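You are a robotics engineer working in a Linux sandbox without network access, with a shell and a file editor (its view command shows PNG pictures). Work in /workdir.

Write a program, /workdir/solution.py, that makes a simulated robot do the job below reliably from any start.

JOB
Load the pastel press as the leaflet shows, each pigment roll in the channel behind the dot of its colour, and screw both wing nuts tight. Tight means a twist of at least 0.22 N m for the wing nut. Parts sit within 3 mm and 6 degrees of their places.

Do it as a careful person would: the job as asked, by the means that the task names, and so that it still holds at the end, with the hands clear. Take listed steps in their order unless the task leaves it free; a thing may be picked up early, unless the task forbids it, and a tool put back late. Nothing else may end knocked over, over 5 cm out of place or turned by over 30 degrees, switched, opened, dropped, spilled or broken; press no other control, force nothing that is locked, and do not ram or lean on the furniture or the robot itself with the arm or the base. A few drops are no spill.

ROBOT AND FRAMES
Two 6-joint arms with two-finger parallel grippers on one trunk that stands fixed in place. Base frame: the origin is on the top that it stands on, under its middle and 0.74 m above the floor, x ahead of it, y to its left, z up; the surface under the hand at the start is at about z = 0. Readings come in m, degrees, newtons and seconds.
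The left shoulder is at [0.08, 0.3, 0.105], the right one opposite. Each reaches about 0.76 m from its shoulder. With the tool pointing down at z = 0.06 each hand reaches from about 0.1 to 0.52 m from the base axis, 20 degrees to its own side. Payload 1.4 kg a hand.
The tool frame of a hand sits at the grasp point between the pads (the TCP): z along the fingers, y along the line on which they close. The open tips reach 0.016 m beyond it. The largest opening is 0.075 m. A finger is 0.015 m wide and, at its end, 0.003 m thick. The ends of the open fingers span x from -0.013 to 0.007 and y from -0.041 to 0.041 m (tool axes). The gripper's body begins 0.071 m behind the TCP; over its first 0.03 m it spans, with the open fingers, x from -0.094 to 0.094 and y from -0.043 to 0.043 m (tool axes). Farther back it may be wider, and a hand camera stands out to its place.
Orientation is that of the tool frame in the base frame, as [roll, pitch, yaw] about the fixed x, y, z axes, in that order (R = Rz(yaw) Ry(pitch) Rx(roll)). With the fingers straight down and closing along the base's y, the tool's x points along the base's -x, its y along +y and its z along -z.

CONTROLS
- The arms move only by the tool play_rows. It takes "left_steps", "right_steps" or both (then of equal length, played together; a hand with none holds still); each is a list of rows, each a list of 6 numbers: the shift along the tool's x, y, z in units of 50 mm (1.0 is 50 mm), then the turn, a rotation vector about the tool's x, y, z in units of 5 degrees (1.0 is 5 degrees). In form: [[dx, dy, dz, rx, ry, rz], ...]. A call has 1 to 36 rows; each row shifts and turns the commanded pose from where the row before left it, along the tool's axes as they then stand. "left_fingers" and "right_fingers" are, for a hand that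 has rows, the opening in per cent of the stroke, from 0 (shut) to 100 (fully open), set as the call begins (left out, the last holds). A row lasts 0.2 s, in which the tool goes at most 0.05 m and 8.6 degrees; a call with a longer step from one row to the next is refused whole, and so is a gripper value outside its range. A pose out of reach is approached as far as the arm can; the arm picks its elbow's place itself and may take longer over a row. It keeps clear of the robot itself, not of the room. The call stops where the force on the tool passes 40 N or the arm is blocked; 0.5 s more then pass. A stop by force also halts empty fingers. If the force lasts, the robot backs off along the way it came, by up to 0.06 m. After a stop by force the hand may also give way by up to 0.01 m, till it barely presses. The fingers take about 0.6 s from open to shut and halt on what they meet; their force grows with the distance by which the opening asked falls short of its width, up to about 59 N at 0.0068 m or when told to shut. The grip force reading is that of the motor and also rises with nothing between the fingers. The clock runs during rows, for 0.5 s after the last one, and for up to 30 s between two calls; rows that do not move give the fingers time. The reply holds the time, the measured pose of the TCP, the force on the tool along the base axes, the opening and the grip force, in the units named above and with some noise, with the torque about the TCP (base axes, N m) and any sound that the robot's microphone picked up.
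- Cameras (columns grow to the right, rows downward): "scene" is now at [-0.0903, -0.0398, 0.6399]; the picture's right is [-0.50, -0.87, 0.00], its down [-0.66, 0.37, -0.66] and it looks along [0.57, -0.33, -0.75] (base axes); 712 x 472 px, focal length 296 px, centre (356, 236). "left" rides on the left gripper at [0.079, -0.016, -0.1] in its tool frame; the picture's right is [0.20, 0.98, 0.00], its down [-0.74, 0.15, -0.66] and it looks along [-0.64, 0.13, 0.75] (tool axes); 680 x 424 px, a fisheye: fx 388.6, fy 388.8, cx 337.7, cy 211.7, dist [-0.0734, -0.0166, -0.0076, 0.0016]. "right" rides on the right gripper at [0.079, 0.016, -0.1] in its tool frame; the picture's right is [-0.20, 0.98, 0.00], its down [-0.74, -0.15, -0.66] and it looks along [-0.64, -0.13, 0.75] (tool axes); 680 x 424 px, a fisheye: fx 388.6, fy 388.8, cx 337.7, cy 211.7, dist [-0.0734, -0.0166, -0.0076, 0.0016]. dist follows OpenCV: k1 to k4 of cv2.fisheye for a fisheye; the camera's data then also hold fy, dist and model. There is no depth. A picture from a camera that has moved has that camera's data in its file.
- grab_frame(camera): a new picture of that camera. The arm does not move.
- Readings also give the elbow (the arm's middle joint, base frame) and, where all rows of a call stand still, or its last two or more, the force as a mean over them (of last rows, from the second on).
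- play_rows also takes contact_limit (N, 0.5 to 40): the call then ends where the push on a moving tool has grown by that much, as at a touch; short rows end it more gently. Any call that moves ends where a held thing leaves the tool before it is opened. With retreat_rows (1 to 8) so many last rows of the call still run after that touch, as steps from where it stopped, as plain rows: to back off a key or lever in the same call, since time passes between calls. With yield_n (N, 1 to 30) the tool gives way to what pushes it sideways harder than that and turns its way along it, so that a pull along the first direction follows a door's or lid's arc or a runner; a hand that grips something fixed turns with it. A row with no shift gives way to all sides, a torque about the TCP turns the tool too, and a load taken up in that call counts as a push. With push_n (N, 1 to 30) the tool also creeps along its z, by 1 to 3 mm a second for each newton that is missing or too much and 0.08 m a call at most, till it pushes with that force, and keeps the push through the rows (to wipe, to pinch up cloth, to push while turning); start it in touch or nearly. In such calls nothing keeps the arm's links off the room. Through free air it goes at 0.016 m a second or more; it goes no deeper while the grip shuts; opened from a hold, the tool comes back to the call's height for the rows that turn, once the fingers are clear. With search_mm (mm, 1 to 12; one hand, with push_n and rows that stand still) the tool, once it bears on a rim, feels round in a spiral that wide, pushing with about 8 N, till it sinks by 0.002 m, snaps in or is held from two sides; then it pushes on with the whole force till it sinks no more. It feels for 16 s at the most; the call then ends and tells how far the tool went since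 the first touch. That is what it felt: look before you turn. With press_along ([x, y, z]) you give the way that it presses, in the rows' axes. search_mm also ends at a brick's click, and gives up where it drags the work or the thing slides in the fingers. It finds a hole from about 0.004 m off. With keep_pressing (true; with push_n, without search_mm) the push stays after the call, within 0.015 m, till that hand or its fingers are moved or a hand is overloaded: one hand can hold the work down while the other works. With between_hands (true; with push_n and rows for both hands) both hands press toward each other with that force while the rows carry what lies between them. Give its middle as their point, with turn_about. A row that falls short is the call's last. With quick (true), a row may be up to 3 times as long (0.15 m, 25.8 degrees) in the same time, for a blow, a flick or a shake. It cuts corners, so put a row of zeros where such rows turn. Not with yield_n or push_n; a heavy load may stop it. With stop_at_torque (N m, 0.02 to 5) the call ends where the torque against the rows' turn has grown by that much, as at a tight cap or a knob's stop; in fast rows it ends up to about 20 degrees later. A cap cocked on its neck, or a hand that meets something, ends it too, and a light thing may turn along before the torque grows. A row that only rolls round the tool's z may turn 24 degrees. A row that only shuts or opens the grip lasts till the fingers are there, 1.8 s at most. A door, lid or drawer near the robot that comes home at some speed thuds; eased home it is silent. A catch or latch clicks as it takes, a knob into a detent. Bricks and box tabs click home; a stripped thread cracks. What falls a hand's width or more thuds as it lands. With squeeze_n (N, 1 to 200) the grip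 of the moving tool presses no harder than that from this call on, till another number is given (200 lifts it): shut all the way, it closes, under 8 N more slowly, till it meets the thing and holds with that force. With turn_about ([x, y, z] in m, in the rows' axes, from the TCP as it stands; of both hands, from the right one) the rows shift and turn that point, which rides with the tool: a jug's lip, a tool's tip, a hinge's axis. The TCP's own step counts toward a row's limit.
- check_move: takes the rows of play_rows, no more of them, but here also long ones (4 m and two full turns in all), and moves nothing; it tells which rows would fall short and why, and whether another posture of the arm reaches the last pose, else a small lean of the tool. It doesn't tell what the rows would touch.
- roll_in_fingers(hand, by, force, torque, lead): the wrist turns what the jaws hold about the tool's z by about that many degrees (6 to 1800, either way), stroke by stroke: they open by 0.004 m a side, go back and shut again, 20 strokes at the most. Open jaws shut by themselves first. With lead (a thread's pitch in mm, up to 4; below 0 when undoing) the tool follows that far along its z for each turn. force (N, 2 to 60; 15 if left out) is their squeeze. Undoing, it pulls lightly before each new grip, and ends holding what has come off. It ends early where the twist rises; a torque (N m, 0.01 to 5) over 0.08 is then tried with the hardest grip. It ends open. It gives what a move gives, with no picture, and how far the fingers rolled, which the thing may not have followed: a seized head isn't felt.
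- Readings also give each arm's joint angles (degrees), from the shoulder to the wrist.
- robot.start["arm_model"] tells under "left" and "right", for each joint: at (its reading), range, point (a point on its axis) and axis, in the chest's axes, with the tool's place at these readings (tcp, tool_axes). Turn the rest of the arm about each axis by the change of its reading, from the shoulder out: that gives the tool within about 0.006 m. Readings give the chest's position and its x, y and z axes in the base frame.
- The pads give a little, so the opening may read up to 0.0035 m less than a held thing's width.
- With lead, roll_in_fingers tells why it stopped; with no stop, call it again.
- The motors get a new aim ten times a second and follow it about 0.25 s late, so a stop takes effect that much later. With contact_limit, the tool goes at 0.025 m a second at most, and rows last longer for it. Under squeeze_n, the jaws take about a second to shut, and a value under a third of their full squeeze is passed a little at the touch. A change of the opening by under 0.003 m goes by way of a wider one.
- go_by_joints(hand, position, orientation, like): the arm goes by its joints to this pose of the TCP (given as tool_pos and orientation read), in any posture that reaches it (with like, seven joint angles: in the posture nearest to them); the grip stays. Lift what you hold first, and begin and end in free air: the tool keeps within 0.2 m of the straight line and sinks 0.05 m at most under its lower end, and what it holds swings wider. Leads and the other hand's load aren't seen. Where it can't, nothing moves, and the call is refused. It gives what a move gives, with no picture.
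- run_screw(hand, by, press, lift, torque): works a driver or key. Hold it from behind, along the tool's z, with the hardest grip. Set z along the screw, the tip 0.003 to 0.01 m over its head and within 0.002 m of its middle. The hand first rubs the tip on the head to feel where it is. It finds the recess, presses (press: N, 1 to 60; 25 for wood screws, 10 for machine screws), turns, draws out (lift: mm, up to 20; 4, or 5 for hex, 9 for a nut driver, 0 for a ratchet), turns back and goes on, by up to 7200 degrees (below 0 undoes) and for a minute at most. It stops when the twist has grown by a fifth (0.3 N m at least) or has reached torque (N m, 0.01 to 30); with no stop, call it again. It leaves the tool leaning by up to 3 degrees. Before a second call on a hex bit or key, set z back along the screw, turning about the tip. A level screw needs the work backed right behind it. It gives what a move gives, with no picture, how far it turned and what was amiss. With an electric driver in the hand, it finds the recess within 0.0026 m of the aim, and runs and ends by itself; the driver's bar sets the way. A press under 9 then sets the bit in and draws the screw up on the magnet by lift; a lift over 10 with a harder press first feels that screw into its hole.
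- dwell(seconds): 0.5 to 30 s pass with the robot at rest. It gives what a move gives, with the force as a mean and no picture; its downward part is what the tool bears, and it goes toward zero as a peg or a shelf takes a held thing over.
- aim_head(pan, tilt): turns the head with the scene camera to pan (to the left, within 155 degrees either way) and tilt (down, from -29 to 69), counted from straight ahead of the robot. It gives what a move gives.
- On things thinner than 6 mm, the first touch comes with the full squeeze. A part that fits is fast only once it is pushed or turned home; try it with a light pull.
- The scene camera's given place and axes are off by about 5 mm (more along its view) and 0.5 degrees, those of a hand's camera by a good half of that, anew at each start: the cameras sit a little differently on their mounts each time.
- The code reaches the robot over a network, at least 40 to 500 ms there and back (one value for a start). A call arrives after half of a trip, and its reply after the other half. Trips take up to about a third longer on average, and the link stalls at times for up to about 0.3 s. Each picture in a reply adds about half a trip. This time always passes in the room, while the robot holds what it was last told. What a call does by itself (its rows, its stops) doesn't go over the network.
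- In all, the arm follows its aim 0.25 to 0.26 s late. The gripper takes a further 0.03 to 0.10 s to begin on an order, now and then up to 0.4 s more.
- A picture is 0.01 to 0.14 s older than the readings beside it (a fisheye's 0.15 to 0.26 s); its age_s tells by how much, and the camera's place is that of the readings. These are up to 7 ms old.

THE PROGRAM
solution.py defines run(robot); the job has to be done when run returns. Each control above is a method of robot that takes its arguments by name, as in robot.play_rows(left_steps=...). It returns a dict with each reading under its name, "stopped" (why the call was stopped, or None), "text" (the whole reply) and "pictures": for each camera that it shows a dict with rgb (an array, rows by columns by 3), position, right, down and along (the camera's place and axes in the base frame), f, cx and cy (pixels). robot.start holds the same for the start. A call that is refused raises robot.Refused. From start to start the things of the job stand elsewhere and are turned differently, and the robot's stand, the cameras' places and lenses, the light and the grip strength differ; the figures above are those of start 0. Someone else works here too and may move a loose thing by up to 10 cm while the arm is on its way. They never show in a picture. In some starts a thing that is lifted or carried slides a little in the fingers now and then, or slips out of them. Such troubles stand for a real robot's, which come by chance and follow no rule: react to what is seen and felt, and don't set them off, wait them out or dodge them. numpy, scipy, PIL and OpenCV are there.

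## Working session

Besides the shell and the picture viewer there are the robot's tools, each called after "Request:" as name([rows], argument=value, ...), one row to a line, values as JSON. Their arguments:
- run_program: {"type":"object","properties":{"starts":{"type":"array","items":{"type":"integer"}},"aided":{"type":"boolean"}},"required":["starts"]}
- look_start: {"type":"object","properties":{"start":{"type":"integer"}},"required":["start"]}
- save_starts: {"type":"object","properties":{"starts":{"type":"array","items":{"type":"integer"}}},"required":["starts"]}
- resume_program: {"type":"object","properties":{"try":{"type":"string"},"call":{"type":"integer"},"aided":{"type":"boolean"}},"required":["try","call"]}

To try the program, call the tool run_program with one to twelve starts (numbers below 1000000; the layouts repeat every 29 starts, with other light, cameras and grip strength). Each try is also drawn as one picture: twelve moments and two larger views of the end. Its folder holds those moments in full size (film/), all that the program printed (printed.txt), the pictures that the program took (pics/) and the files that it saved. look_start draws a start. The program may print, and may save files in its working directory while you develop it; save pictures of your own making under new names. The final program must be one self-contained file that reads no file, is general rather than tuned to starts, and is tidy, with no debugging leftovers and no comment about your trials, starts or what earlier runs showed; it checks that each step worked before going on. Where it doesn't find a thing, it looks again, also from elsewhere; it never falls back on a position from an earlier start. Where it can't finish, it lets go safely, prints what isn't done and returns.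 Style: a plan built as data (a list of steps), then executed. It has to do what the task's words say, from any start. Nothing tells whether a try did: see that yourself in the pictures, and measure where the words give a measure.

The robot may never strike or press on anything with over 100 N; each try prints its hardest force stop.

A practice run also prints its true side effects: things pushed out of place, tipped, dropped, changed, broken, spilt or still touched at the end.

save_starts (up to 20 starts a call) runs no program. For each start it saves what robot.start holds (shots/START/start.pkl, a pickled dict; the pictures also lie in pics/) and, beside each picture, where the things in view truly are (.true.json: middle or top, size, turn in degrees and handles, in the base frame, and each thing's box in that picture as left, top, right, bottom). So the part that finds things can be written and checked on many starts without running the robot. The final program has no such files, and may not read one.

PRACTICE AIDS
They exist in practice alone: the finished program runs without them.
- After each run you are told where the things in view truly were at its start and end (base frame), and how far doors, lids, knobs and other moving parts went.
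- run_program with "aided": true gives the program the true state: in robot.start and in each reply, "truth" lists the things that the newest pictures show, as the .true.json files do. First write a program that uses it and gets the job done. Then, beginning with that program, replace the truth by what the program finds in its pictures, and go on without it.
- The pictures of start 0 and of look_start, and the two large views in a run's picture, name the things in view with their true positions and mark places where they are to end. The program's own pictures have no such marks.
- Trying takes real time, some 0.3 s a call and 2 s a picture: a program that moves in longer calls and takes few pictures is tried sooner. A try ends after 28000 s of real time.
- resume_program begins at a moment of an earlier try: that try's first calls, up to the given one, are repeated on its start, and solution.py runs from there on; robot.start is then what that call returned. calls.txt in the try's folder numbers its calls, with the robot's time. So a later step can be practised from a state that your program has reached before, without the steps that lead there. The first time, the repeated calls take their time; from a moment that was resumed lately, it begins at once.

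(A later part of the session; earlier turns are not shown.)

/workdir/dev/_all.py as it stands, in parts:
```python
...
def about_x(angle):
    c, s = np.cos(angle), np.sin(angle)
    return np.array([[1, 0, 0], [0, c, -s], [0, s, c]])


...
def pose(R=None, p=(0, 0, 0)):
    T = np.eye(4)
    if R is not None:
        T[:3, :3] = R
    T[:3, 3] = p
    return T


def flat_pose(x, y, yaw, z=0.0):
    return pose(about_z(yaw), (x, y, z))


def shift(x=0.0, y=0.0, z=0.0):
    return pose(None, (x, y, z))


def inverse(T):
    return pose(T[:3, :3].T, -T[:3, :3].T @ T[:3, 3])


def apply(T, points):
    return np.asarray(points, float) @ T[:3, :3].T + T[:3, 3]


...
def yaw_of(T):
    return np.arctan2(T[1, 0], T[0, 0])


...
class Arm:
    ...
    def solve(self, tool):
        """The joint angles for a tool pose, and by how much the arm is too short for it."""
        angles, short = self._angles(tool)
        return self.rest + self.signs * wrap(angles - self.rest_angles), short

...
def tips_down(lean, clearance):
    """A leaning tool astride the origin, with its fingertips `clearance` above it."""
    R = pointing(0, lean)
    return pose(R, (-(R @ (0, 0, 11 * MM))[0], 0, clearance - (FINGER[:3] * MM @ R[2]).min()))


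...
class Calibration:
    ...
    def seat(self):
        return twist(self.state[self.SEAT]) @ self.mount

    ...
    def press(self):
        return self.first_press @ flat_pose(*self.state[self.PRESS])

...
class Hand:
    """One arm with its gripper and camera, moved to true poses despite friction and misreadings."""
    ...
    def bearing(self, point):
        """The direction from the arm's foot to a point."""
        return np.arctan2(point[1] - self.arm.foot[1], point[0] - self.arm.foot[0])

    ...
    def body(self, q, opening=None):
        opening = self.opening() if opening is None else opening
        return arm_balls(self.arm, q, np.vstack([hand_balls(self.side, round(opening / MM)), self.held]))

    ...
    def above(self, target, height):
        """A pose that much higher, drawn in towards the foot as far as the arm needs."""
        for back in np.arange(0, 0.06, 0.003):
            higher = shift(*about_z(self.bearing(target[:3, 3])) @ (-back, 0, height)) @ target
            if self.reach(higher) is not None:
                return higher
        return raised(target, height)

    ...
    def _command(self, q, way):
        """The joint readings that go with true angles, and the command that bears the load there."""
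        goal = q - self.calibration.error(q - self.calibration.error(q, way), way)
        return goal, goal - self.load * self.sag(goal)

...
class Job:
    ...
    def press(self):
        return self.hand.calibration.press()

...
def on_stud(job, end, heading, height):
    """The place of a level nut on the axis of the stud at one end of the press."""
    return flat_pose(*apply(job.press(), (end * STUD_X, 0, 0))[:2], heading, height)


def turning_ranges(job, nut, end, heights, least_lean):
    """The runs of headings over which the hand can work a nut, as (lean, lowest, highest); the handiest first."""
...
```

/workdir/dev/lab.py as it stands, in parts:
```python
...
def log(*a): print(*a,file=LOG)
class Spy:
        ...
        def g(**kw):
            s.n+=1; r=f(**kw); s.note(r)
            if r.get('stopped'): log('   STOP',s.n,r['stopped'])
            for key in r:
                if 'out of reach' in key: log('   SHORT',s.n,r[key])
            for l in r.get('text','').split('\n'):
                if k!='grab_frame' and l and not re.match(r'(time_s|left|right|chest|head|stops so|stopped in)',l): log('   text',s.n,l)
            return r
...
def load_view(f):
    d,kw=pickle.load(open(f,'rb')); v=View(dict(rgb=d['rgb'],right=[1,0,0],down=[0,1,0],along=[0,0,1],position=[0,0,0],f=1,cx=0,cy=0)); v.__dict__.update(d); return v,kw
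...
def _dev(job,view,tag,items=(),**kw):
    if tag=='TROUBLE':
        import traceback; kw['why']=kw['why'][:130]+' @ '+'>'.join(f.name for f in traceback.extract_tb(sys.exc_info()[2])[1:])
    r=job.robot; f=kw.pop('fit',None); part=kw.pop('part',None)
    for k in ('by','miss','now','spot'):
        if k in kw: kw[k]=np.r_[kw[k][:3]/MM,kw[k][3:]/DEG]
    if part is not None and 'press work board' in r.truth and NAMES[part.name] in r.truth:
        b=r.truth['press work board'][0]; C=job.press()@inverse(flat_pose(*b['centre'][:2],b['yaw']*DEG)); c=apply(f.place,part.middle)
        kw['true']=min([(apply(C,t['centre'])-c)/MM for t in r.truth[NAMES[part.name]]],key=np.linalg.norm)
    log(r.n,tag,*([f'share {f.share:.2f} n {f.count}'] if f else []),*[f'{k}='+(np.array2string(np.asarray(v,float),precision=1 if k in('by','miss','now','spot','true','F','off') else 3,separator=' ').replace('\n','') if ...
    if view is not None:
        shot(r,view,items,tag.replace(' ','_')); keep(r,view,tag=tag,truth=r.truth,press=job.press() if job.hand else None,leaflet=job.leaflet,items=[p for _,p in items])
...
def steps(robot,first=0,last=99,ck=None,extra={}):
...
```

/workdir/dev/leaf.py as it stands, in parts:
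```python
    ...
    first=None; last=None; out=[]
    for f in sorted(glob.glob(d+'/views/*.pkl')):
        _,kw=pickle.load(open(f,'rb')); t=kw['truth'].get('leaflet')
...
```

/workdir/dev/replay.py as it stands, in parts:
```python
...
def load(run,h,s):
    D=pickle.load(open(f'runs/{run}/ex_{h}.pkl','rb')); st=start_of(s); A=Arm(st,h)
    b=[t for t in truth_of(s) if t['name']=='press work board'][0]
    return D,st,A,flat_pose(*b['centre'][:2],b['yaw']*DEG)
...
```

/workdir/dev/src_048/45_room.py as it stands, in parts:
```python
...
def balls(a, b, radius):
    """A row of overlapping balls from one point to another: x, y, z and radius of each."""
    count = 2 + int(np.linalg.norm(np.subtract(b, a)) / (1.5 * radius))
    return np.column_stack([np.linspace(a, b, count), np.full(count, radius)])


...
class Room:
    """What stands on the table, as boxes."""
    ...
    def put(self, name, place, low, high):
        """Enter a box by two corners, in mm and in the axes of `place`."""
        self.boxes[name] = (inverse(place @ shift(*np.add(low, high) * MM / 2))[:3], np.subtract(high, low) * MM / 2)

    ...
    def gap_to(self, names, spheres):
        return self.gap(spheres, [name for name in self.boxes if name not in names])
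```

View /workdir/v/a.png

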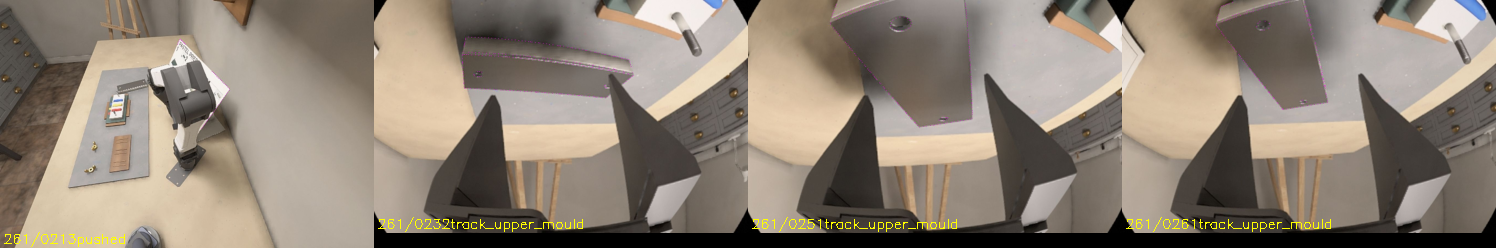

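```bash
cd /workdir; cat src/45_room.py; cat > dev/leaf2.py <<'EOF'
from lab import *
S=int(sys.argv[2]); d=f'/workdir/runs/{sys.argv[1]}_start{S}'; n,truth,(job,)=pickle.load(open(f'/workdir/ck/{S}_s10.pkl','rb')); hand=job.hand
for f in sorted(glob.glob(d+'/views/*.pkl')):
    n=int(f[-8:-4])
    if not int(sys.argv[3])<=n<=int(sys.argv[4]): continue
    v,kw=load_view(f)
    if kw['tag']=='pushed': continue
    T=kw['truth']; t=T['leaflet'][0]; b=T['press work board'][0]
    C=kw['press']@inverse(flat_pose(*b['centre'][:2],b['yaw']*DEG)); L=C@flat_pose(*t['centre'][:2],t['yaw']*DEG)@shift(0,-.0965)
    tool=v.pose@inverse(hand.calibration.seat()); q=hand.arm.solve(tool)[0]; balls=hand.body(q,OPEN); line=f"{n} {kw['tag'][:8]} q {(q/DEG).round(0)} yaw {t['yaw']} c {t['centre'][:2]}"
    for name,P in (('true',L),('est',kw['press']@kw['leaflet'])):
        r=Room(); sheet=P@pose(about_x(SHEET_SLANT)); r.put('sheet',sheet,*SHEET_BOX); g=np.array([r.gap_to(('sheet',),x[None]) for x in balls]); k=g.argmin()
        line+=f" | {name} gap {g[k]/MM:.0f} ball {k} at {(apply(inverse(sheet),balls[k,:3])/MM).round(0)} r{balls[k,3]/MM:.0f}"
    print(line)
print(len(balls),SHEET_HEIGHT)
EOF
cd dev; python leaf2.py 048 261 156 290
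```

```text
# ---------------------------------------------------------------------------------- clearances

def balls(a, b, radius):
    """A row of overlapping balls from one point to another: x, y, z and radius of each."""
    count = 2 + int(np.linalg.norm(np.subtract(b, a)) / (1.5 * radius))
    return np.column_stack([np.linspace(a, b, count), np.full(count, radius)])


def moved_balls(T, spheres):
    return np.column_stack([apply(T, spheres[:, :3]), spheres[:, 3]])


@cache
def hand_balls(side, opening_mm):
    """The gripper and its camera as balls in the tool's axes."""
    camera = (86, 17 if side == "right" else -17, -108)
    parts = [balls((-15, 0, -125), camera, 8), [(*camera, 17)], balls((-44, 0, -105), (-44, 0, -175), 32)]
    parts += [balls((-8, y, -76), (-82, y, -76), 15) for y in (-29, 0, 29)]
    for z, back, radius in ((13.5, -6.5, 2), (9, -11, 2.2), (3, -16, 2.6), (-4, -22, 3), (-12, -30, 4),
                            (-22, -38, 6), (-33, -52, 8), (-45, -80, 11), (-58, -100, 13)):
        for y in (opening_mm / 2 + radius, -opening_mm / 2 - radius):
            parts.append(balls((6.4 - radius, y, z), (back + radius, y, z), radius))
    return np.vstack(parts) * MM


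def arm_balls(arm, q, in_hand):
    """The links of an arm as balls, with those given in the tool's axes."""
    tool, p, axes = arm.chain(q)
    knuckle = p[2] + 0.06 * unit(cross(p[3] - p[2], axes[2])) + 0.015 * unit(p[3] - p[2])
    links = [(p[1], p[2], 0.042, 7), (p[2], knuckle, 0.056, 2), (knuckle, p[3], 0.04, 6), (p[3], p[4], 0.044, 3)]
    rows = [np.column_stack([a + np.arange(n)[:, None] / (n - 1) * (b - a), np.full(n, r)]) for a, b, r, n in links]
    return np.vstack(rows + [moved_balls(tool, in_hand)])


class Room:
    """What stands on the table, as boxes."""

    def __init__(self):
        self.boxes = {}
        self.put("table", np.eye(4), (-2000, -2000, -1000), (2000, 2000, 0))
        self.put("mast", np.eye(4), (-38, -38, 0), (38, 38, 600))

    def put(self, name, place, low, high):
        """Enter a box by two corners, in mm and in the axes of `place`."""
        self.boxes[name] = (inverse(place @ shift(*np.add(low, high) * MM / 2))[:3], np.subtract(high, low) * MM / 2)

    def remove(self, name):
        self.boxes.pop(name, None)

    def gaps(self, spheres, ignore=()):
        """How far each of the balls is from the nearest box."""
        frames, halves = (np.array(x) for x in zip(*(box for name, box in self.boxes.items() if name not in ignore)))
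        beyond = np.abs(frames[..., :3] @ spheres[:, :3].T + frames[..., 3:]) - halves[..., None]
        distances = np.sqrt((np.maximum(beyond, 0) ** 2).sum(1)) + np.minimum(beyond.max(1), 0)
        return distances.min(0) - spheres[:, 3]

    def gap(self, spheres, ignore=()):
        return float(self.gaps(spheres, ignore).min())

    def gap_to(self, names, spheres):
        return self.gap(spheres, [name for name in self.boxes if name not in names])


156 track bl q [-2. 43. 47. 80. 90.  1.] yaw 143.0 c [0.266, -0.52] | true gap 31 ball 1 at [265. 130.  49.] r42 | est gap 35 ball 1 at [275. 123.  42.] r42
158 track up q [-18.  42.  58.  50.  91.   2.] yaw 143.0 c [0.266, -0.52] | true gap 19 ball 1 at [258. 137.  38.] r42 | est gap 22 ball 2 at [240. 153.  56.] r42
168 track up q [-25.  61.  34.  41.  90.  -0.] yaw 145.0 c [0.259, -0.531] | true gap 18 ball 1 at [246. 118.  48.] r42 | est gap 16 ball 2 at [218. 127.  58.] r42
170 track up q [-26.  61.  38.  37.  90.  -0.] yaw 145.0 c [0.259, -0.531] | true gap 18 ball 1 at [246. 118.  48.] r42 | est gap 16 ball 2 at [218. 127.  58.] r42
172 track up q [-26.  61.  41.  33.  90.  -0.] yaw 145.0 c [0.259, -0.531] | true gap 18 ball 1 at [246. 118.  48.] r42 | est gap 16 ball 2 at [218. 127.  57.] r42
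178 hooked q [-26.  57.  50.  28.  90.   0.] yaw 145.0 c [0.259, -0.531] | true gap 20 ball 1 at [248. 121.  49.] r42 | est gap 19 ball 2 at [221. 132.  60.] r42
180 pulled q [-26.  53.  51.  39.  89.  -0.] yaw 145.0 c [0.259, -0.531] | true gap 21 ball 1 at [250. 123.  50.] r42 | est gap 21 ball 2 at [225. 137.  61.] r42
183 track up q [-18.  37.  66.  46.  90.   2.] yaw 145.0 c [0.259, -0.531] | true gap 34 ball 1 at [259. 128.  58.] r42 | est gap 36 ball 1 at [269. 121.  51.] r42
185 track up q [-26.  58.  36.  46.  90.  -0.] yaw 145.0 c [0.259, -0.531] | true gap 19 ball 1 at [247. 120.  48.] r42 | est gap 17 ball 2 at [220. 131.  58.] r42
187 track up q [-26.  61.  35.  44.  90.  -0.] yaw 145.0 c [0.259, -0.531] | true gap 18 ball 1 at [246. 119.  48.] r42 | est gap 15 ball 2 at [218. 128.  57.] r42
189 track up q [-26.  62.  35.  43.  90.  -0.] yaw 145.0 c [0.259, -0.531] | true gap 17 ball 1 at [246. 118.  47.] r42 | est gap 14 ball 2 at [217. 126.  56.] r42
192 hooked q [-26.  58.  45.  36.  90.  -0.] yaw 145.0 c [0.259, -0.531] | true gap 19 ball 1 at [247. 120.  48.] r42 | est gap 17 ball 2 at [220. 131.  58.] r42
194 pulled q [-25.  52.  53.  38.  90.  -0.] yaw 145.0 c [0.259, -0.531] | true gap 22 ball 1 at [250. 124.  50.] r42 | est gap 22 ball 2 at [225. 137.  62.] r42
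197 track up q [-17.  36.  68.  45.  91.   2.] yaw 145.0 c [0.259, -0.531] | true gap 35 ball 1 at [260. 128.  59.] r42 | est gap 37 ball 1 at [269. 121.  52.] r42
217 track up q [-35.  60.  33.  64.  41. -62.] yaw 151.0 c [0.238, -0.565] | true gap 0 ball 28 at [-203.   78.   17.] r17 | est gap -17 ball 28 at [-205.   78.    0.] r17
219 track up q [-35.  60.  38.  61.  41. -62.] yaw 149.0 c [0.233, -0.571] | true gap 0 ball 28 at [-202.   57.   17.] r17 | est gap -11 ball 28 at [-204.   64.  -12.] r17
232 track up q [-19.  43.  55.  52.  91.   2.] yaw 146.0 c [0.225, -0.58] | true gap 73 ball 0 at [282.  70.  89.] r42 | est gap 62 ball 0 at [270.  65.  84.] r42
234 track up q [-29.  57.  37.  62.  66. -40.] yaw 146.0 c [0.225, -0.58] | true gap 65 ball 1 at [245.  91. 101.] r42 | est gap 24 ball 28 at [-163.   90.   41.] r17
236 track up q [-29.  59.  35.  60.  66. -40.] yaw 146.0 c [0.225, -0.58] | true gap 64 ball 1 at [244.  89. 101.] r42 | est gap 20 ball 28 at [-171.   76.   37.] r17
243 carried q [-24.  35.  77.  34.  90.  -0.] yaw 146.0 c [0.225, -0.58] | true gap 71 ball 0 at [282.  71.  88.] r42 | est gap 60 ball 0 at [270.  65.  83.] r42
247 track up q [-22.  36.  68.  46.  91.   2.] yaw 146.0 c [0.225, -0.58] | true gap 72 ball 0 at [282.  70.  88.] r42 | est gap 61 ball 0 at [270.  65.  83.] r42
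249 track up q [-24.  51.  46.  54.  90.  -0.] yaw 146.0 c [0.225, -0.58] | true gap 72 ball 0 at [282.  71.  88.] r42 | est gap 60 ball 0 at [270.  65.  83.] r42
251 track up q [-24.  50.  53.  48.  91.  -0.] yaw 146.0 c [0.225, -0.58] | true gap 72 ball 0 at [282.  71.  88.] r42 | est gap 60 ball 0 at [270.  65.  83.] r42
261 track up q [-22.  38.  65.  47.  91.   2.] yaw 146.0 c [0.225, -0.58] | true gap 72 ball 0 at [282.  70.  88.] r42 | est gap 61 ball 0 at [270.  65.  83.] r42
263 track up q [-24.  48.  49.  52.  90.   0.] yaw 146.0 c [0.225, -0.58] | true gap 72 ball 0 at [282.  71.  88.] r42 | est gap 60 ball 0 at [270.  65.  83.] r42
265 track up q [-24.  47.  57.  46.  90.  -0.] yaw 146.0 c [0.225, -0.58] | true gap 72 ball 0 at [282.  71.  88.] r42 | est gap 60 ball 0 at [270.  65.  83.] r42
274 track up q [-22.  38.  66.  46.  91.   2.] yaw 146.0 c [0.225, -0.58] | true gap 72 ball 0 at [282.  70.  88.] r42 | est gap 61 ball 0 at [270.  65.  83.] r42
276 track up q [-23.  45.  55.  49.  91.  -0.] yaw 146.0 c [0.225, -0.58] | true gap 72 ball 0 at [282.  70.  88.] r42 | est gap 60 ball 0 at [270.  65.  83.] r42
278 track up q [-23.  45.  61.  44.  91.   0.] yaw 146.0 c [0.225, -0.58] | true gap 72 ball 0 at [282.  70.  88.] r42 | est gap 60 ball 0 at [270.  65.  83.] r42
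284 held upp q [-23.  45.  60.  46.  91.   1.] yaw 146.0 c [0.225, -0.58] | true gap 72 ball 0 at [282.  71.  88.] r42 | est gap 60 ball 0 at [270.  65.  83.] r42
286 held upp q [  7.  42.  52.  67. 113.  48.] yaw 146.0 c [0.225, -0.58] | true gap 81 ball 0 at [287.  66.  96.] r42 | est gap 69 ball 0 at [274.  61.  91.] r42
288 held upp q [  2.  29.  75.  56. 112.  44.] yaw 146.0 c [0.225, -0.58] | true gap 79 ball 0 at [286.  66.  95.] r42 | est gap 68 ball 0 at [273.  61.  90.] r42
143 305
```

```bash
cd /workdir; sed -n '/^ *22[0-9] /,/^ *30[3-9] /p' runs/048_start267/log.txt | cut -c1-150 | grep -v "on stud" | head -60; cat > /tmp/a.py <<'EOF'
import sys; sys.path.insert(0,'/workdir/dev')
from lab import *
n,truth,(job,)=pickle.load(open('/workdir/ck/267_s11.pkl','rb')); hand=job.hand; nut=job.nuts[0]
print(hand.arm.low/DEG,hand.arm.high/DEG)
end=int(np.sign(np.cos(yaw_of(job.press()) - job.hand.bearing(job.press()[:3, 3]))))
R=turning_ranges(job,nut,end,(NUT_SEAT+2*MM,STUD_TOP+10*MM),15); lean,low,high=R[0]
for h in np.linspace(low,high,9):
    T=on_stud(job,end,h,.066)@tips_down(lean,3*MM); A=hand.above(T,OVER_WINGS); q=hand.arm.solve(A)[0]
    print((hand.arm.solve(T)[0]/DEG).round(1),(q/DEG).round(1),((A-T)[:3,3]/MM).round(),(hand._command(q,np.zeros(6))[1]/DEG).round(1))
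EOF
python /tmp/a.py
```

```text
224 nut down now=[ 1.1 -0.1 -6.2 -0.2 -0.3 -0.3] F=[-1.1  1.6  1.9]
226 ranges ranges=[[ 30. 180.] [ 25. 180.] [ 35. 170.] [ 20. 180.]]
229   fix share 0.72 n 365 by=[ 0.2 -0.4 -0.2  0.1 -0.1 -0.1]
231    swept left=0. twist=-0.028 T=-0.03 opening=16.6
231 stroke lean=30. wings=5.095 turned=180. twist=-0.028
235   fix share 0.74 n 341 by=[ 1.2  0.8  0.1  0.3 -0.2 -0.1]
237    swept left=0. twist=-0.096 T=0.04 opening=16.4
237 stroke lean=30. wings=5.744 turned=180. twist=-0.096
241   fix share 0.71 n 355 by=[ 0.6  0.4  0.4  0.2 -0.1 -0.1]
243    swept left=0. twist=0.008 T=0.04 opening=16.7
243 stroke lean=30. wings=5.854 turned=180. twist=0.008
247   fix share 0.74 n 334 by=[ 0.9  1.3  0.1  0.3 -0.2 -0.1]
249    swept left=0. twist=-0.104 T=-0.01 opening=16.6
249 stroke lean=30. wings=6.36 turned=180. twist=-0.104
253   fix share 0.72 n 355 by=[ 1.1  0.5 -0.1  0.2 -0.2 -0.1]
255    swept left=0. twist=-0.143 T=0.05 opening=16.7
255 stroke lean=30. wings=6.913 turned=180. twist=-0.143
   SHORT 257 row 3 (row 3: joint 4 at its end (1 is at the shoulder); short by 0.011 m and 1.0 degrees)
257 TROUBLE why=screw the far wing nut tight: right hand out of reach, approached as far as the arm can @ fit_nut>tighten>stroke>go>run>_play>_take
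258 ranges ranges=[[ 30. 180.] [ 25. 180.] [ 35. 170.] [ 20. 180.]]
   SHORT 259 row 1 (row 1: joint 4 at its end (1 is at the shoulder); short by 0.039 m and 7.0 degrees)
259 TROUBLE why=screw the far wing nut tight: right hand out of reach, approached as far as the arm can @ fit_nut>tighten>stroke>go>run>_play>_take
260 ranges ranges=[[ 30. 180.] [ 25. 180.] [ 35. 170.] [ 20. 180.]]
   SHORT 261 row 1 (row 1: joint 4 at its end (1 is at the shoulder); short by 0.032 m and 6.0 degrees)
261 TROUBLE why=screw the far wing nut tight: right hand out of reach, approached as far as the arm can @ fit_nut>tighten>stroke>go>run>_play>_take
   SHORT 262 row 8 (row 8: joint 4 at its end (1 is at the shoulder); short by 0.007 m and 0.0 degrees)
262 TROUBLE why=recover: right hand out of reach, approached as far as the arm can @ recover>let_go>run>_play>_take
263 ranges ranges=[[ 30. 180.] [ 25. 180.] [ 35. 170.] [ 20. 180.]]
265   fix share 0.71 n 390 by=[ 0.6  0.   0.2  0.1 -0.2  0. ]
268    swept left=0. twist=-0.08 T=0.03 opening=0.
268 stroke lean=30. wings=6.194 turned=180. twist=-0.08
272   fix share 0.69 n 362 by=[ 0.   0.3  0.4  0.1 -0.  -0. ]
275    swept left=0. twist=-0.056 T=0.07 opening=16.
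275 stroke lean=30. wings=-14.603 turned=122.5 twist=-0.056
279   fix share 0.66 n 365 by=[ 0.2  0.2  0.3  0.2 -0.   0. ]
281    swept left=0. twist=-0.022 T=0.05 opening=16.1
281 stroke lean=30. wings=-14.134 turned=177.5 twist=-0.022
285   fix share 0.67 n 379 by=[ 0.3  0.7  0.4  0.2 -0.1  0. ]
288    swept left=0. twist=-0.011 T=0.08 opening=15.8
288 stroke lean=30. wings=-12.935 turned=177.5 twist=-0.011
292   fix share 0.72 n 376 by=[ 1.1  0.4 -0.2  0.1 -0.2  0. ]
295    swept left=0. twist=-0.116 T=0.07 opening=15.8
295 stroke lean=30. wings=-13.088 turned=177.5 twist=-0.116
   SHORT 296 row 9 (row 9: joint 4 at its end (1 is at the shoulder); short by 0.004 m and 0.0 degrees)
296 TROUBLE why=screw the far wing nut tight: right hand out of reach, approached as far as the arm can @ fit_nut>tighten>stroke>let_go>run>_play>_tak
297 ranges ranges=[[ 30. 180.] [ 25. 180.] [ 35. 170.] [ 20. 180.]]
   SHORT 298 row 1 (row 1: joint 4 at its end (1 is at the shoulder); short by 0.034 m and 7.0 degrees)
298 TROUBLE why=screw the far wing nut tight: right hand out of reach, approached as far as the arm can @ fit_nut>tighten>stroke>go>run>_play>_take
299 ranges ranges=[[ 30. 180.] [ 25. 180.] [ 35. 170.] [ 20. 180.]]
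   SHORT 300 row 1 (row 1: joint 4 at its end (1 is at the shoulder); short by 0.036 m and 6.0 degrees)
300 TROUBLE why=screw the far wing nut tight: right hand out of reach, approached as far as the arm can @ fit_nut>tighten>stroke>go>run>_play>_take
   SHORT 301 row 10 (row 10: joint 4 at its end (1 is at the shoulder); short by 0.004 m and 0.0 degrees)
301 TROUBLE why=recover: right hand out of reach, approached as far as the arm can @ recover>let_go>run>_play>_take
302 ranges ranges=[[ 30. 180.] [ 25. 180.] [ 35. 170.] [ 20. 180.]]
304   fix share 0.72 n 403 by=[ 0.4  0.1 -0.1  0.1 -0.1 -0.1]
[-148.  -88.    2.  -88.    2. -118.] [173. 118. 175.  88. 178. 118.]
[ -3.8  38.1  62.7  83.  119.8  97.8] [ -3.6  36.3  59.3  88.3 119.8  97.9] [-9.  2. 28.] [ -3.4  36.7  58.2  84.7 120.3 100.5]
[ -4.   28.7  77.8  64.5 118.7  71.7] [ -4.   28.7  71.4  70.9 118.7  71.7] [ 0.  0. 28.] [ -3.8  29.1  70.2  67.2 119.3  74.3]
[ -5.3  21.5  89.1  49.2 112.6  46.1] [ -5.3  21.1  83.2  55.4 112.6  46.1] [ 0.  0. 28.] [ -5.1  21.4  82.1  51.8 113.2  48.7]
[ -7.6  17.   95.9  39.5 102.4  22.4] [ -7.6  16.4  90.3  45.7 102.4  22.4] [ 0.  0. 28.] [ -7.4  16.7  89.2  42.  103.   24.9]
[-10.5  15.6  98.2  36.3  90.    0. ] [-10.5  14.8  92.7  42.5  90.    0. ] [ 0.  0. 28.] [-10.3  15.1  91.5  38.8  90.6   2.6]
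[-13.4  17.   95.9  39.5  77.6 -22.4] [-13.4  16.4  90.3  45.7  77.6 -22.4] [ 0.  0. 28.] [-13.2  16.7  89.2  42.   78.2 -19.8]
[-15.7  21.5  89.1  49.2  67.4 -46.1] [-15.7  21.1  83.2  55.4  67.4 -46.1] [ 0.  0. 28.] [-15.6  21.4  82.1  51.8  68.  -43.6]
[-17.1  28.7  77.8  64.5  61.3 -71.7] [-17.1  28.7  71.4  70.9  61.3 -71.7] [ 0.  0. 28.] [-16.9  29.1  70.2  67.2  61.9 -69.2]
[-17.3  38.1  62.8  83.   60.2 -97.8] [-17.4  36.3  59.3  88.3  60.2 -97.9] [-9.  2. 28.] [-17.2  36.7  58.2  84.7  60.9 -95.4]
```

```bash
cd /workdir; grep CHECKPOINT runs/048_start267/log.txt | tail -6; cat > solution.py <<'EOF'
import sys; sys.path.insert(0,'/workdir/dev')
from lab import *
take=Hand._take; learn=Hand._learn
def _take(s,r):
    aim=s.arm.solve(s.aim)[0]
    try: take(s,r)
    finally: log('      q',s.robot.n,'aim',(aim/DEG).round(1),'meas-aim',((s.calibration.q-aim)/DEG).round(1),'read',r['right_joint angles'])
def _learn(s,goal,moved,d):
    a=s.aim; learn(s,goal,moved,d); log('      learn',moved*1,((s.arm.solve(s.aim)[0]-s.arm.solve(a)[0])/DEG).round(2))
Hand._take=_take; Hand._learn=_learn
@guarded
def run(robot): steps(robot,11,11)
EOF
```

```text
CHECKPOINT s10 171
CHECKPOINT s11 196
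CHECKPOINT s12 324
CHECKPOINT s13 423
CHECKPOINT s14 431
CHECKPOINT s15 440
```

Request:
resume_program(try="048_start267", call=196, aided=true)

```text
start 267: the program ran to its end; ended at 834 s after 105 calls; force stops 0; side effects: none; picture: runs/049_start267/film.png
truly, at the start (base frame, m): lower mould middle [0.767, -0.455, 0.019], turned -83.0 degrees; steel-backed upper mould middle [0.552, -0.519, 0.02], turned 159.0 degrees; blue pigment roll middle [0.242, -0.168, 0.026], turned 135.0 degrees; yellow pigment roll middle [0.203, -0.129, 0.026], turned 135.0 degrees; red pigment roll middle [0.281, -0.207, 0.026], turned 135.0 degrees; wing nut middle [0.351, -0.115, 0.023], turned 135.0 degrees; wing nut middle [0.29, -0.035, 0.023], turned -29.0 degrees; press bed middle [0.455, -0.323, 0.042], turned 135.0 degrees; press work board middle [0.45, -0.327, 0.011], turned 135.0 degrees; leaflet middle [0.242, -0.561, 0.133], turned 138.0 degrees
truly, at the end (base frame, m): lower mould middle [0.45, -0.328, 0.033], turned -45.0 degrees; steel-backed upper mould middle [0.45, -0.328, 0.052], turned 135.0 degrees; wing nut middle [0.351, -0.115, 0.023], turned 135.0 degrees; wing nut middle [0.498, -0.375, 0.076], turned -94.0 degrees; press bed middle [0.454, -0.323, 0.042], turned 135.0 degrees; press work board middle [0.45, -0.327, 0.011], turned 135.0 degrees; leaflet middle [0.228, -0.58, 0.133], turned 143.0 degrees
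screw the far wing nut tight: right hand out of reach, approached as far as the arm can
while drawing back: right hand out of reach, approached as far as the arm can
while drawing back: right hand out of reach, approached as far as the arm can
screw the far wing nut tight: right hand out of reach, approached as far as the arm can
while drawing back: right hand out of reach, approached as far as the arm can
while drawing back: right hand out of reach, approached as far as the arm can
screw the far wing nut tight: right hand out of reach, approached as far as the arm can
while drawing back: right hand out of reach, approached as far as the arm can
while drawing back: right hand out of reach, approached as far as the arm can
screw the far wing nut tight: right hand out of reach, approached as far as the arm can
while drawing back: right hand out of reach, approached as far as the arm can
while drawing back: right hand out of reach, approached as far as the arm can
screw the far wing nut tight: right hand out of reach, approached as far as the arm can
while drawing back: right hand out of reach, approached as far as the arm can
while drawing back: right hand out of reach, approached as far as the arm can
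screw the far wing nut tight: right hand out of reach, approached as far as the arm can
while drawing back: right hand out of reach, approached as far as the arm can
while drawing back: right hand out of reach, approached as far as the arm can
screw the far wing nut tight: right hand out of reach, approached as far as the arm can
while drawing back: right hand out of reach, approached as far as the arm can
while drawing back: right hand out of reach, approached as far as the arm can
screw the far wing nut tight: right hand out of reach, approached as far as the arm can
while drawing back: right hand out of reach, approached as far as the arm can
NOT DONE 11 screw the far wing nut tight
```

```bash
cd /workdir; grep -v -E "fix|on stud|held|track" runs/049_start267/log.txt | awk '/nut down/,0' | cut -c1-190 | head -130
```

```text
217 nut down now=[-0.  -0.2 -1.6 -0.7 -0.3 -0.1] F=[0.3 0.3 3.4]
      q 218 aim [-16.8  35.5  62.8  77.2  61.  -88.7] meas-aim [-0.1 -0.3  0.3  0.1 -0.2 -0. ] read [-16.9, 35.1, 0.0, 63.0, 77.3, 60.7, -88.7]
      q 220 aim [-16.7  35.3  64.1  76.1  60.9 -88.8] meas-aim [-0.2 -0.3 -0.2  0.2 -0.  -0. ] read [-16.9, 35.0, 0.0, 63.8, 76.3, 60.9, -88.8]
      learn [1 1 1 1 1 1] [-0.04 -0.05 -0.06  0.06 -0.01 -0.01]
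      q 221 aim [-16.9  35.7  63.8  76.3  60.3 -88.6] meas-aim [-0.   0.1  0.1 -0.   0.  -0. ] read [-16.9, 35.8, 0.0, 63.9, 76.3, 60.3, -88.6]
      learn [0 1 0 0 1 1] [-0.    0.04 -0.03  0.01 -0.02  0.01]
      q 222 aim [-16.9  35.2  63.9  76.3  60.5 -88.9] meas-aim [-0.1  0.3  0.1  0.2  0.1 -0.2] read [-17.0, 35.5, 0.0, 64.0, 76.5, 60.7, -89.0]
      learn [0 1 0 0 1 1] [-0.    0.   -0.    0.01  0.02 -0.03]
      q 223 aim [-17.   35.4  63.9  76.5  60.2 -89.8] meas-aim [-0.1  0.1 -0.   0.1  0.   0.2] read [-17.1, 35.5, 0.0, 64.0, 76.5, 60.3, -89.6]
      learn [0 0 0 0 1 1] [ 0.   -0.    0.   -0.   -0.01  0.01]
      q 224 aim [-16.6  34.9  67.4  72.9  61.  -88.7] meas-aim [-0.2 -0.6 -0.5  0.8 -0.6 -0.1] read [-16.8, 34.3, 0.0, 66.9, 73.8, 60.4, -88.8]
224 nut down now=[ 0.8  0.7 -1.6 -0.6 -0.6 -0.1] F=[-1.9  0.1  2.4]
      q 225 aim [-16.6  35.6  62.7  77.4  61.  -88.7] meas-aim [-0.1 -0.2 -0.   0.1 -0.  -0.1] read [-16.7, 35.3, 0.0, 62.7, 77.5, 61.0, -88.7]
      q 227 aim [-16.5  35.2  64.1  75.9  60.8 -88.5] meas-aim [ 0.  -0.2  0.5 -0.3  0.1  0.2] read [-16.5, 35.1, 0.0, 64.5, 75.6, 60.9, -88.3]
      learn [1 1 1 1 1 1] [ 0.01 -0.08  0.2  -0.14  0.01  0.03]
      q 228 aim [-16.5  35.   64.6  75.6  60.6 -89. ] meas-aim [-0.1  0.2 -0.   0.1  0.   0. ] read [-16.6, 35.1, 0.0, 64.6, 75.7, 60.6, -89.0]
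      learn [0 0 0 0 1 1] [-0.    0.   -0.    0.   -0.02 -0.01]
      q 229 aim [-16.6  34.8  64.5  75.7  60.5 -89.2] meas-aim [ 0.   0.2  0.2 -0.2  0.1  0. ] read [-16.6, 35.1, 0.0, 64.6, 75.6, 60.6, -89.2]
      learn [0 1 0 0 0 1] [-0.   -0.01  0.01 -0.01 -0.   -0.  ]
      q 230 aim [-16.4  35.3  67.4  72.7  60.9 -88.4] meas-aim [-0.1 -0.1 -1.1  1.2 -0.1 -0.1] read [-16.5, 35.3, 0.0, 66.2, 74.0, 60.8, -88.5]
230 nut down now=[ 1.3  0.1 -5.8  0.1 -0.1 -0. ] F=[ 2.6 -0.6  1.4]
      q 231 aim [ -3.3  37.2  64.3  75.9 120.5  95.2] meas-aim [-0.  -0.5 -0.1  0.3  0.6  0.2] read [-3.3, 36.7, 0.0, 64.2, 76.2, 121.1, 95.4]
      q 232 aim [ -3.4  37.7  56.3  83.1 121.1  95.4] meas-aim [-0.  -0.2 -0.2 -0.7  0.  -0.1] read [-3.4, 37.4, 0.0, 56.2, 82.3, 121.2, 95.3]
      learn [0 1 1 1 0 0] [-0.01 -0.03  0.01 -0.16  0.02 -0.05]
232 ranges ranges=[[ 30. 180.] [ 25. 180.] [ 35. 170.] [ 20. 180.]]
      q 233 aim [-17.3  35.2  60.   84.7  60.8 -95.6] meas-aim [-0.  -0.7  0.8 -0.6 -0.   0.1] read [-17.3, 34.4, 0.0, 60.9, 84.0, 60.8, -95.4]
      q 234 aim [-17.3  35.2  60.   84.7  60.8 -95.6] meas-aim [ 0.  -0.9  0.9 -0.7 -0.   0.2] read [-17.3, 34.4, 0.0, 60.8, 84.1, 60.8, -95.4]
      learn [1 1 1 1 1 1] [-0.01 -0.65  1.03 -0.56 -0.09  0.09]
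      q 236 aim [-16.8  38.7  60.9  79.9  61.  -95. ] meas-aim [-0.1  0.2 -0.4  0.7  0.1 -0.2] read [-16.9, 39.0, 0.0, 60.5, 80.7, 61.1, -95.2]
      q 237 aim [ -3.4  38.7  60.9  80.2 120.4 100.5] meas-aim [-0.2  0.6 -1.1  0.6 -0.8  0.3] read [-3.6, 39.3, 0.0, 59.8, 80.8, 119.6, 100.9]
237    swept left=0. twist=-0.127 T=-0.04 opening=16.4
237 stroke lean=30. wings=4.948 turned=180. twist=-0.127
      q 238 aim [ -3.3  34.7  60.7  84.6 119.5 101.2] meas-aim [-0.3  1.  -0.8 -1.4  0.  -0.1] read [-3.6, 35.7, 0.0, 60.0, 83.1, 119.6, 101.1]
      learn [1 1 1 1 0 1] [-0.13  0.4  -0.17 -0.61  0.05 -0.12]
      q 239 aim [-17.3  36.   59.   84.7  60.8 -95.5] meas-aim [-0.1 -0.1 -1.3 -0.8  0.1  0.3] read [-17.3, 35.9, 0.0, 57.7, 83.9, 60.9, -95.1]
      q 240 aim [-17.3  36.   59.   84.7  60.8 -95.5] meas-aim [-0.  -0.1 -1.3 -0.7  0.1  0.3] read [-17.3, 35.9, 0.0, 57.8, 83.9, 60.9, -95.1]
      learn [1 1 1 1 1 1] [-0.02  0.33 -0.9  -0.26 -0.    0.24]
      q 242 aim [-16.8  38.6  61.3  79.8  61.  -95. ] meas-aim [-0.  -0.6  0.8  1.2  0.1  0. ] read [-16.8, 38.1, 0.0, 62.1, 81.0, 61.1, -95.0]
      q 243 aim [ -3.4  38.7  61.   80.  120.4 100.5] meas-aim [-0.  -0.3  0.5 -0.5  0.1 -0.2] read [-3.4, 38.3, 0.0, 61.5, 79.6, 120.5, 100.3]
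243    swept left=0. twist=-0.002 T=0.04 opening=16.6
243 stroke lean=30. wings=4.812 turned=180. twist=-0.002
      q 244 aim [ -3.2  36.3  57.9  85.  120.5 100.5] meas-aim [ 0.1  0.1  0.6 -2.1 -0.  -0.2] read [-3.2, 36.5, 0.0, 58.3, 83.1, 120.5, 100.5]
      learn [1 1 1 1 0 1] [ 0.01 -0.16  0.65 -1.2   0.14 -0.4 ]
      q 245 aim [-17.3  36.   59.4  84.6  60.8 -95.4] meas-aim [-0.1 -0.7  0.6 -0.6  0.1  0.4] read [-17.3, 35.3, 0.0, 59.9, 84.1, 60.9, -95.0]
      q 246 aim [-17.3  36.   59.4  84.6  60.8 -95.4] meas-aim [ 0.1 -0.6  0.2 -0.4  0.   0.3] read [-17.1, 35.3, 0.0, 59.7, 84.1, 60.9, -95.1]
      learn [1 1 1 1 1 1] [ 0.07 -0.35  0.38 -0.24 -0.03  0.17]
      q 248 aim [-16.8  38.6  61.5  79.6  60.9 -95. ] meas-aim [-0.2 -0.2  0.1  2.2  0.  -0.1] read [-17.0, 38.4, 0.0, 61.6, 81.9, 60.9, -95.1]
      q 249 aim [ -3.4  38.7  61.2  79.9 120.4 100.5] meas-aim [-0.  -0.2  0.2 -0.1 -0.4 -0. ] read [-3.4, 38.4, 0.0, 61.5, 79.7, 119.9, 100.4]
249    swept left=0. twist=-0.034 T=0.04 opening=16.5
249 stroke lean=30. wings=5.596 turned=180. twist=-0.034
      q 250 aim [ -3.2  35.5  59.3  84.7 119.9 100.8] meas-aim [-0.   0.7 -1.  -1.5 -0.1  0.2] read [-3.2, 36.2, 0.0, 58.4, 83.2, 119.8, 100.9]
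      learn [1 1 1 1 0 1] [-0.01  0.32 -0.37 -0.53  0.1  -0.03]
      q 251 aim [-17.2  36.8  58.   84.9  60.8 -95.3] meas-aim [-0.2 -0.5  0.2 -1.   0.1 -0.1] read [-17.4, 36.3, 0.0, 58.1, 84.0, 61.0, -95.4]
      q 252 aim [-17.2  36.8  58.   84.9  60.8 -95.3] meas-aim [-0.3 -0.5  0.2 -1.   0.1 -0.1] read [-17.5, 36.3, 0.0, 58.1, 84.0, 61.0, -95.4]
      learn [1 1 1 1 1 1] [-0.27 -0.2   0.35 -0.62  0.01 -0.15]
      q 254 aim [-16.8  38.6  61.7  79.5  60.8 -95. ] meas-aim [-0.  -0.7  0.7  3.  -0.  -0.1] read [-16.8, 37.9, 0.0, 62.5, 82.4, 60.8, -95.0]
      q 255 aim [ -3.4  38.7  61.4  79.8 120.4 100.5] meas-aim [ 0.  -0.3  0.2 -0.1 -0.1  0.2] read [-3.3, 38.4, 0.0, 61.6, 79.8, 120.3, 100.8]
255    swept left=0. twist=-0.054 T=0.03 opening=16.2
255 stroke lean=30. wings=6.149 turned=180. twist=-0.054
      q 256 aim [ -3.1  35.4  59.5  84.7 120.3 101. ] meas-aim [ 0.1 -0.2  0.2 -1.5 -0.3 -0. ] read [-3.0, 35.3, 0.0, 59.6, 83.3, 120.0, 101.1]
      learn [1 1 1 1 0 1] [ 0.05 -0.25  0.38 -0.79  0.12 -0.26]
   SHORT 257 row 14 (row 14: joint 4 at its end (1 is at the shoulder); short by 0.002 m and 3.0 degrees)
      q 257 aim [-17.2  36.8  58.2  84.8  60.8 -95.3] meas-aim [  8.9  -5.2   0.2  -1.2  37.4 125.9] read [-8.3, 31.7, 0.0, 58.3, 83.7, 98.2, 30.7]
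257 TROUBLE why=screw the far wing nut tight: right hand out of reach, approached as far as the arm can @ fit_nut>tighten>stroke>go>run>_play>_take>_take
   SHORT 258 row 5 (row 5: joint 4 at its end (1 is at the shoulder); short by 0.004 m and 1.0 degrees)
      q 258 aim [-8.3 37.6 37.9 87.  98.2 30.6] meas-aim [ 0.  -6.  20.4 -3.3  0.1  0.1] read [-8.3, 31.7, 0.0, 58.3, 83.6, 98.3, 30.7]
258 TROUBLE why=recover: right hand out of reach, approached as far as the arm can @ recover>let_go>run>_play>_take>_take
   SHORT 259 row 5 (row 5: joint 4 at its end (1 is at the shoulder); short by 0.004 m and 1.0 degrees)
      q 259 aim [-8.3 37.7 37.9 87.  98.3 30.8] meas-aim [-0.  -6.  20.5 -3.3 -0.  -0. ] read [-8.3, 31.7, 0.0, 58.3, 83.7, 98.3, 30.7]
259 TROUBLE why=recover: right hand out of reach, approached as far as the arm can @ recover>let_go>run>_play>_take>_take
259 ranges ranges=[[ 30. 180.] [ 25. 180.] [ 35. 170.] [ 20. 180.]]
   SHORT 260 row 19 (row 19: joint 4 at its end (1 is at the shoulder); short by 0.005 m and 3.0 degrees)
      q 260 aim [-17.2  36.8  58.1  84.8  60.8 -95.4] meas-aim [ 0.5 -4.6  2.  -0.3  3.   8.5] read [-16.7, 32.2, 0.0, 60.1, 84.4, 63.8, -86.8]
260 TROUBLE why=screw the far wing nut tight: right hand out of reach, approached as far as the arm can @ fit_nut>tighten>stroke>go>run>_play>_take>_take
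   SHORT 261 row 5 (row 5: joint 4 at its end (1 is at the shoulder); short by 0.003 m and 1.0 degrees)
      q 261 aim [-16.7  37.2  41.5  87.   63.8 -86.9] meas-aim [-0.  -4.9 18.6 -2.6  0.   0.1] read [-16.7, 32.2, 0.0, 60.1, 84.4, 63.8, -86.8]
261 TROUBLE why=recover: right hand out of reach, approached as far as the arm can @ recover>let_go>run>_play>_take>_take
   SHORT 262 row 5 (row 5: joint 4 at its end (1 is at the shoulder); short by 0.004 m and 1.0 degrees)
      q 262 aim [-16.7  37.1  41.6  87.   63.8 -86.8] meas-aim [ 0.1 -5.  18.6 -2.6  0.   0.1] read [-16.6, 32.2, 0.0, 60.2, 84.4, 63.8, -86.8]
262 TROUBLE why=recover: right hand out of reach, approached as far as the arm can @ recover>let_go>run>_play>_take>_take
262 ranges ranges=[[ 30. 180.] [ 25. 180.] [ 35. 170.] [ 20. 180.]]
      q 263 aim [-17.2  36.8  58.1  84.8  60.8 -95.4] meas-aim [-0.2 -0.8  1.6 -0.7 -0.3 -0.2] read [-17.4, 35.9, 0.0, 59.7, 84.1, 60.6, -95.5]
      learn [1 1 1 1 1 1] [-0.29 -0.64  1.44 -0.52 -0.41 -0.27]
      q 265 aim [-16.8  38.6  61.7  79.5  61.1 -95. ] meas-aim [-0.2 -0.6  0.7  3.1 -0.2 -0.3] read [-17.0, 38.0, 0.0, 62.5, 82.6, 60.8, -95.2]
      q 266 aim [ -3.4  38.6  61.5  79.8 120.4 100.5] meas-aim [-0.1  0.4 -0.8  0.8 -0.3  1. ] read [-3.5, 39.0, 0.0, 60.9, 80.5, 120.1, 101.4]
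266    swept left=0. twist=-0.194 T=0.03 opening=16.9
266 stroke lean=30. wings=6.495 turned=180. twist=-0.194
      q 267 aim [ -3.2  35.3  60.   85.  120.  101.8] meas-aim [-0.1  0.   0.2 -1.6 -0.7 -0.1] read [-3.2, 35.2, 0.0, 60.2, 83.3, 119.4, 101.8]
      learn [1 1 1 1 0 1] [-0.02 -0.22  0.26 -1.02  0.21 -0.32]
   SHORT 268 row 11 (row 11: joint 4 at its end (1 is at the shoulder); short by 0.003 m and 3.0 degrees)
      q 268 aim [-17.2  36.8  58.2  84.8  60.8 -95.3] meas-aim [ 10.2  -4.8   0.8  -1.1  42.9 147. ] read [-7.0, 32.0, 0.0, 59.1, 83.6, 103.7, 51.7]
268 TROUBLE why=screw the far wing nut tight: right hand out of reach, approached as far as the arm can @ fit_nut>tighten>stroke>go>run>_play>_take>_take
   SHORT 269 row 5 (row 5: joint 4 at its end (1 is at the shoulder); short by 0.004 m and 1.0 degrees)
      q 269 aim [ -7.   37.6  39.4  87.  103.7  51.6] meas-aim [ 0.  -5.6 19.6 -3.3 -0.  -0.2] read [-7.0, 32.0, 0.0, 59.0, 83.6, 103.7, 51.5]
269 TROUBLE why=recover: right hand out of reach, approached as far as the arm can @ recover>let_go>run>_play>_take>_take
   SHORT 270 row 5 (row 5: joint 4 at its end (1 is at the shoulder); short by 0.003 m and 1.0 degrees)
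      q 270 aim [ -7.   37.6  39.3  87.  103.7  51.4] meas-aim [-0.1 -5.6 20.  -3.4 -0.   0. ] read [-7.1, 32.0, 0.0, 59.3, 83.7, 103.7, 51.4]
270 TROUBLE why=recover: right hand out of reach, approached as far as the arm can @ recover>let_go>run>_play>_take>_take
270 ranges ranges=[[ 30. 180.] [ 25. 180.] [ 35. 170.] [ 20. 180.]]
   SHORT 271 row 17 (row 17: joint 4 at its end (1 is at the shoulder); short by 0.004 m and 3.0 degrees)
      q 271 aim [-17.2  36.8  58.2  84.8  60.8 -95.3] meas-aim [ 2.7 -4.5  2.1 -0.6 12.7 42.3] read [-14.5, 32.2, 0.0, 60.3, 84.2, 73.6, -53.0]
271 TROUBLE why=screw the far wing nut tight: right hand out of reach, approached as far as the arm can @ fit_nut>tighten>stroke>go>run>_play>_take>_take
   SHORT 272 row 5 (row 5: joint 4 at its end (1 is at the shoulder); short by 0.004 m and 1.0 degrees)
      q 272 aim [-14.5  37.1  41.9  87.   73.5 -53. ] meas-aim [-0.1 -4.9 18.5 -2.8 -0.1  0. ] read [-14.5, 32.2, 0.0, 60.3, 84.2, 73.4, -53.0]
272 TROUBLE why=recover: right hand out of reach, approached as far as the arm can @ recover>let_go>run>_play>_take>_take
   SHORT 273 row 5 (row 5: joint 4 at its end (1 is at the shoulder); short by 0.004 m and 1.0 degrees)
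      q 273 aim [-14.6  37.   42.   87.   73.4 -53. ] meas-aim [-0.  -4.9 18.4 -2.9  0.  -0. ] read [-14.6, 32.2, 0.0, 60.3, 84.2, 73.4, -53.0]
273 TROUBLE why=recover: right hand out of reach, approached as far as the arm can @ recover>let_go>run>_play>_take>_take
273 ranges ranges=[[ 30. 180.] [ 25. 180.] [ 35. 170.] [ 20. 180.]]
      q 274 aim [-17.2  36.8  58.2  84.8  60.8 -95.3] meas-aim [-0.1 -1.8  1.8 -0.5 -0.2 -0.2] read [-17.3, 35.0, 0.0, 60.1, 84.2, 60.6, -95.5]
      learn [1 1 1 1 1 1] [-0.17 -1.56  1.62 -0.36 -0.28 -0.26]
      q 276 aim [-16.8  38.6  62.   79.3  61.1 -95. ] meas-aim [-0.  -0.2  0.8  3.2 -0.  -0.3] read [-16.8, 38.3, 0.0, 62.9, 82.4, 61.1, -95.2]
      q 277 aim [ -3.4  38.6  61.7  79.6 120.4 100.5] meas-aim [-0.2  0.3 -0.1  0.2 -0.6  0.9] read [-3.6, 38.8, 0.0, 61.8, 79.7, 119.8, 101.4]
277    swept left=0. twist=-0.207 T=0.02 opening=16.6
277 stroke lean=30. wings=5.972 turned=180. twist=-0.207
      q 278 aim [ -3.3  35.9  59.6  84.6 119.7 101.7] meas-aim [-0.   0.4 -0.3 -1.5 -0.5  0. ] read [-3.4, 36.3, 0.0, 59.4, 83.2, 119.2, 101.7]
      learn [1 1 1 1 0 1] [-0.    0.06 -0.06 -0.81  0.17 -0.17]
   SHORT 279 row 20 (row 20: joint 4 at its end (1 is at the shoulder); short by 0.003 m and 3.0 degrees)
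      q 279 aim [-17.2  36.8  58.5  84.6  60.9 -95.3] meas-aim [ 6.1 -3.8  0.2 -0.7 25.3 86.5] read [-11.1, 32.9, 0.0, 58.8, 83.8, 86.2, -8.9]
279 TROUBLE why=screw the far wing nut tight: right hand out of reach, approached as far as the arm can @ fit_nut>tighten>stroke>go>run>_play>_take>_take
   SHORT 280 row 5 (row 5: joint 4 at its end (1 is at the shoulder); short by 0.004 m and 1.0 degrees)
      q 280 aim [-11.1  38.4  39.4  87.   86.2  -8.9] meas-aim [-0.  -5.4 19.3 -3.2 -0.1 -0. ] read [-11.1, 33.0, 0.0, 58.8, 83.8, 86.1, -8.9]
280 TROUBLE why=recover: right hand out of reach, approached as far as the arm can @ recover>let_go>run>_play>_take>_take
   SHORT 281 row 5 (row 5: joint 4 at its end (1 is at the shoulder); short by 0.004 m and 1.0 degrees)
      q 281 aim [-11.1  38.4  39.4  87.   86.1  -8.9] meas-aim [ 0.  -5.4 19.4 -3.1  0.   0.1] read [-11.1, 32.9, 0.0, 58.9, 83.8, 86.0, -8.9]
281 TROUBLE why=recover: right hand out of reach, approached as far as the arm can @ recover>let_go>run>_play>_take>_take
281 ranges ranges=[[ 30. 180.] [ 25. 180.] [ 35. 170.] [ 20. 180.]]
      q 282 aim [-17.2  36.8  58.5  84.6  60.9 -95.3] meas-aim [-0.3 -1.8  2.3 -0.4  0.1 -0.3] read [-17.4, 35.0, 0.0, 60.7, 84.2, 60.9, -95.6]
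      learn [1 1 1 1 1 1] [-0.31 -1.53  2.1  -0.26 -0.02 -0.37]
      q 284 aim [-16.8  38.6  62.1  79.2  61.1 -95. ] meas-aim [-0.2 -0.2  0.5  3.5 -0.2 -0.4] read [-16.9, 38.4, 0.0, 62.6, 82.7, 60.9, -95.3]
```

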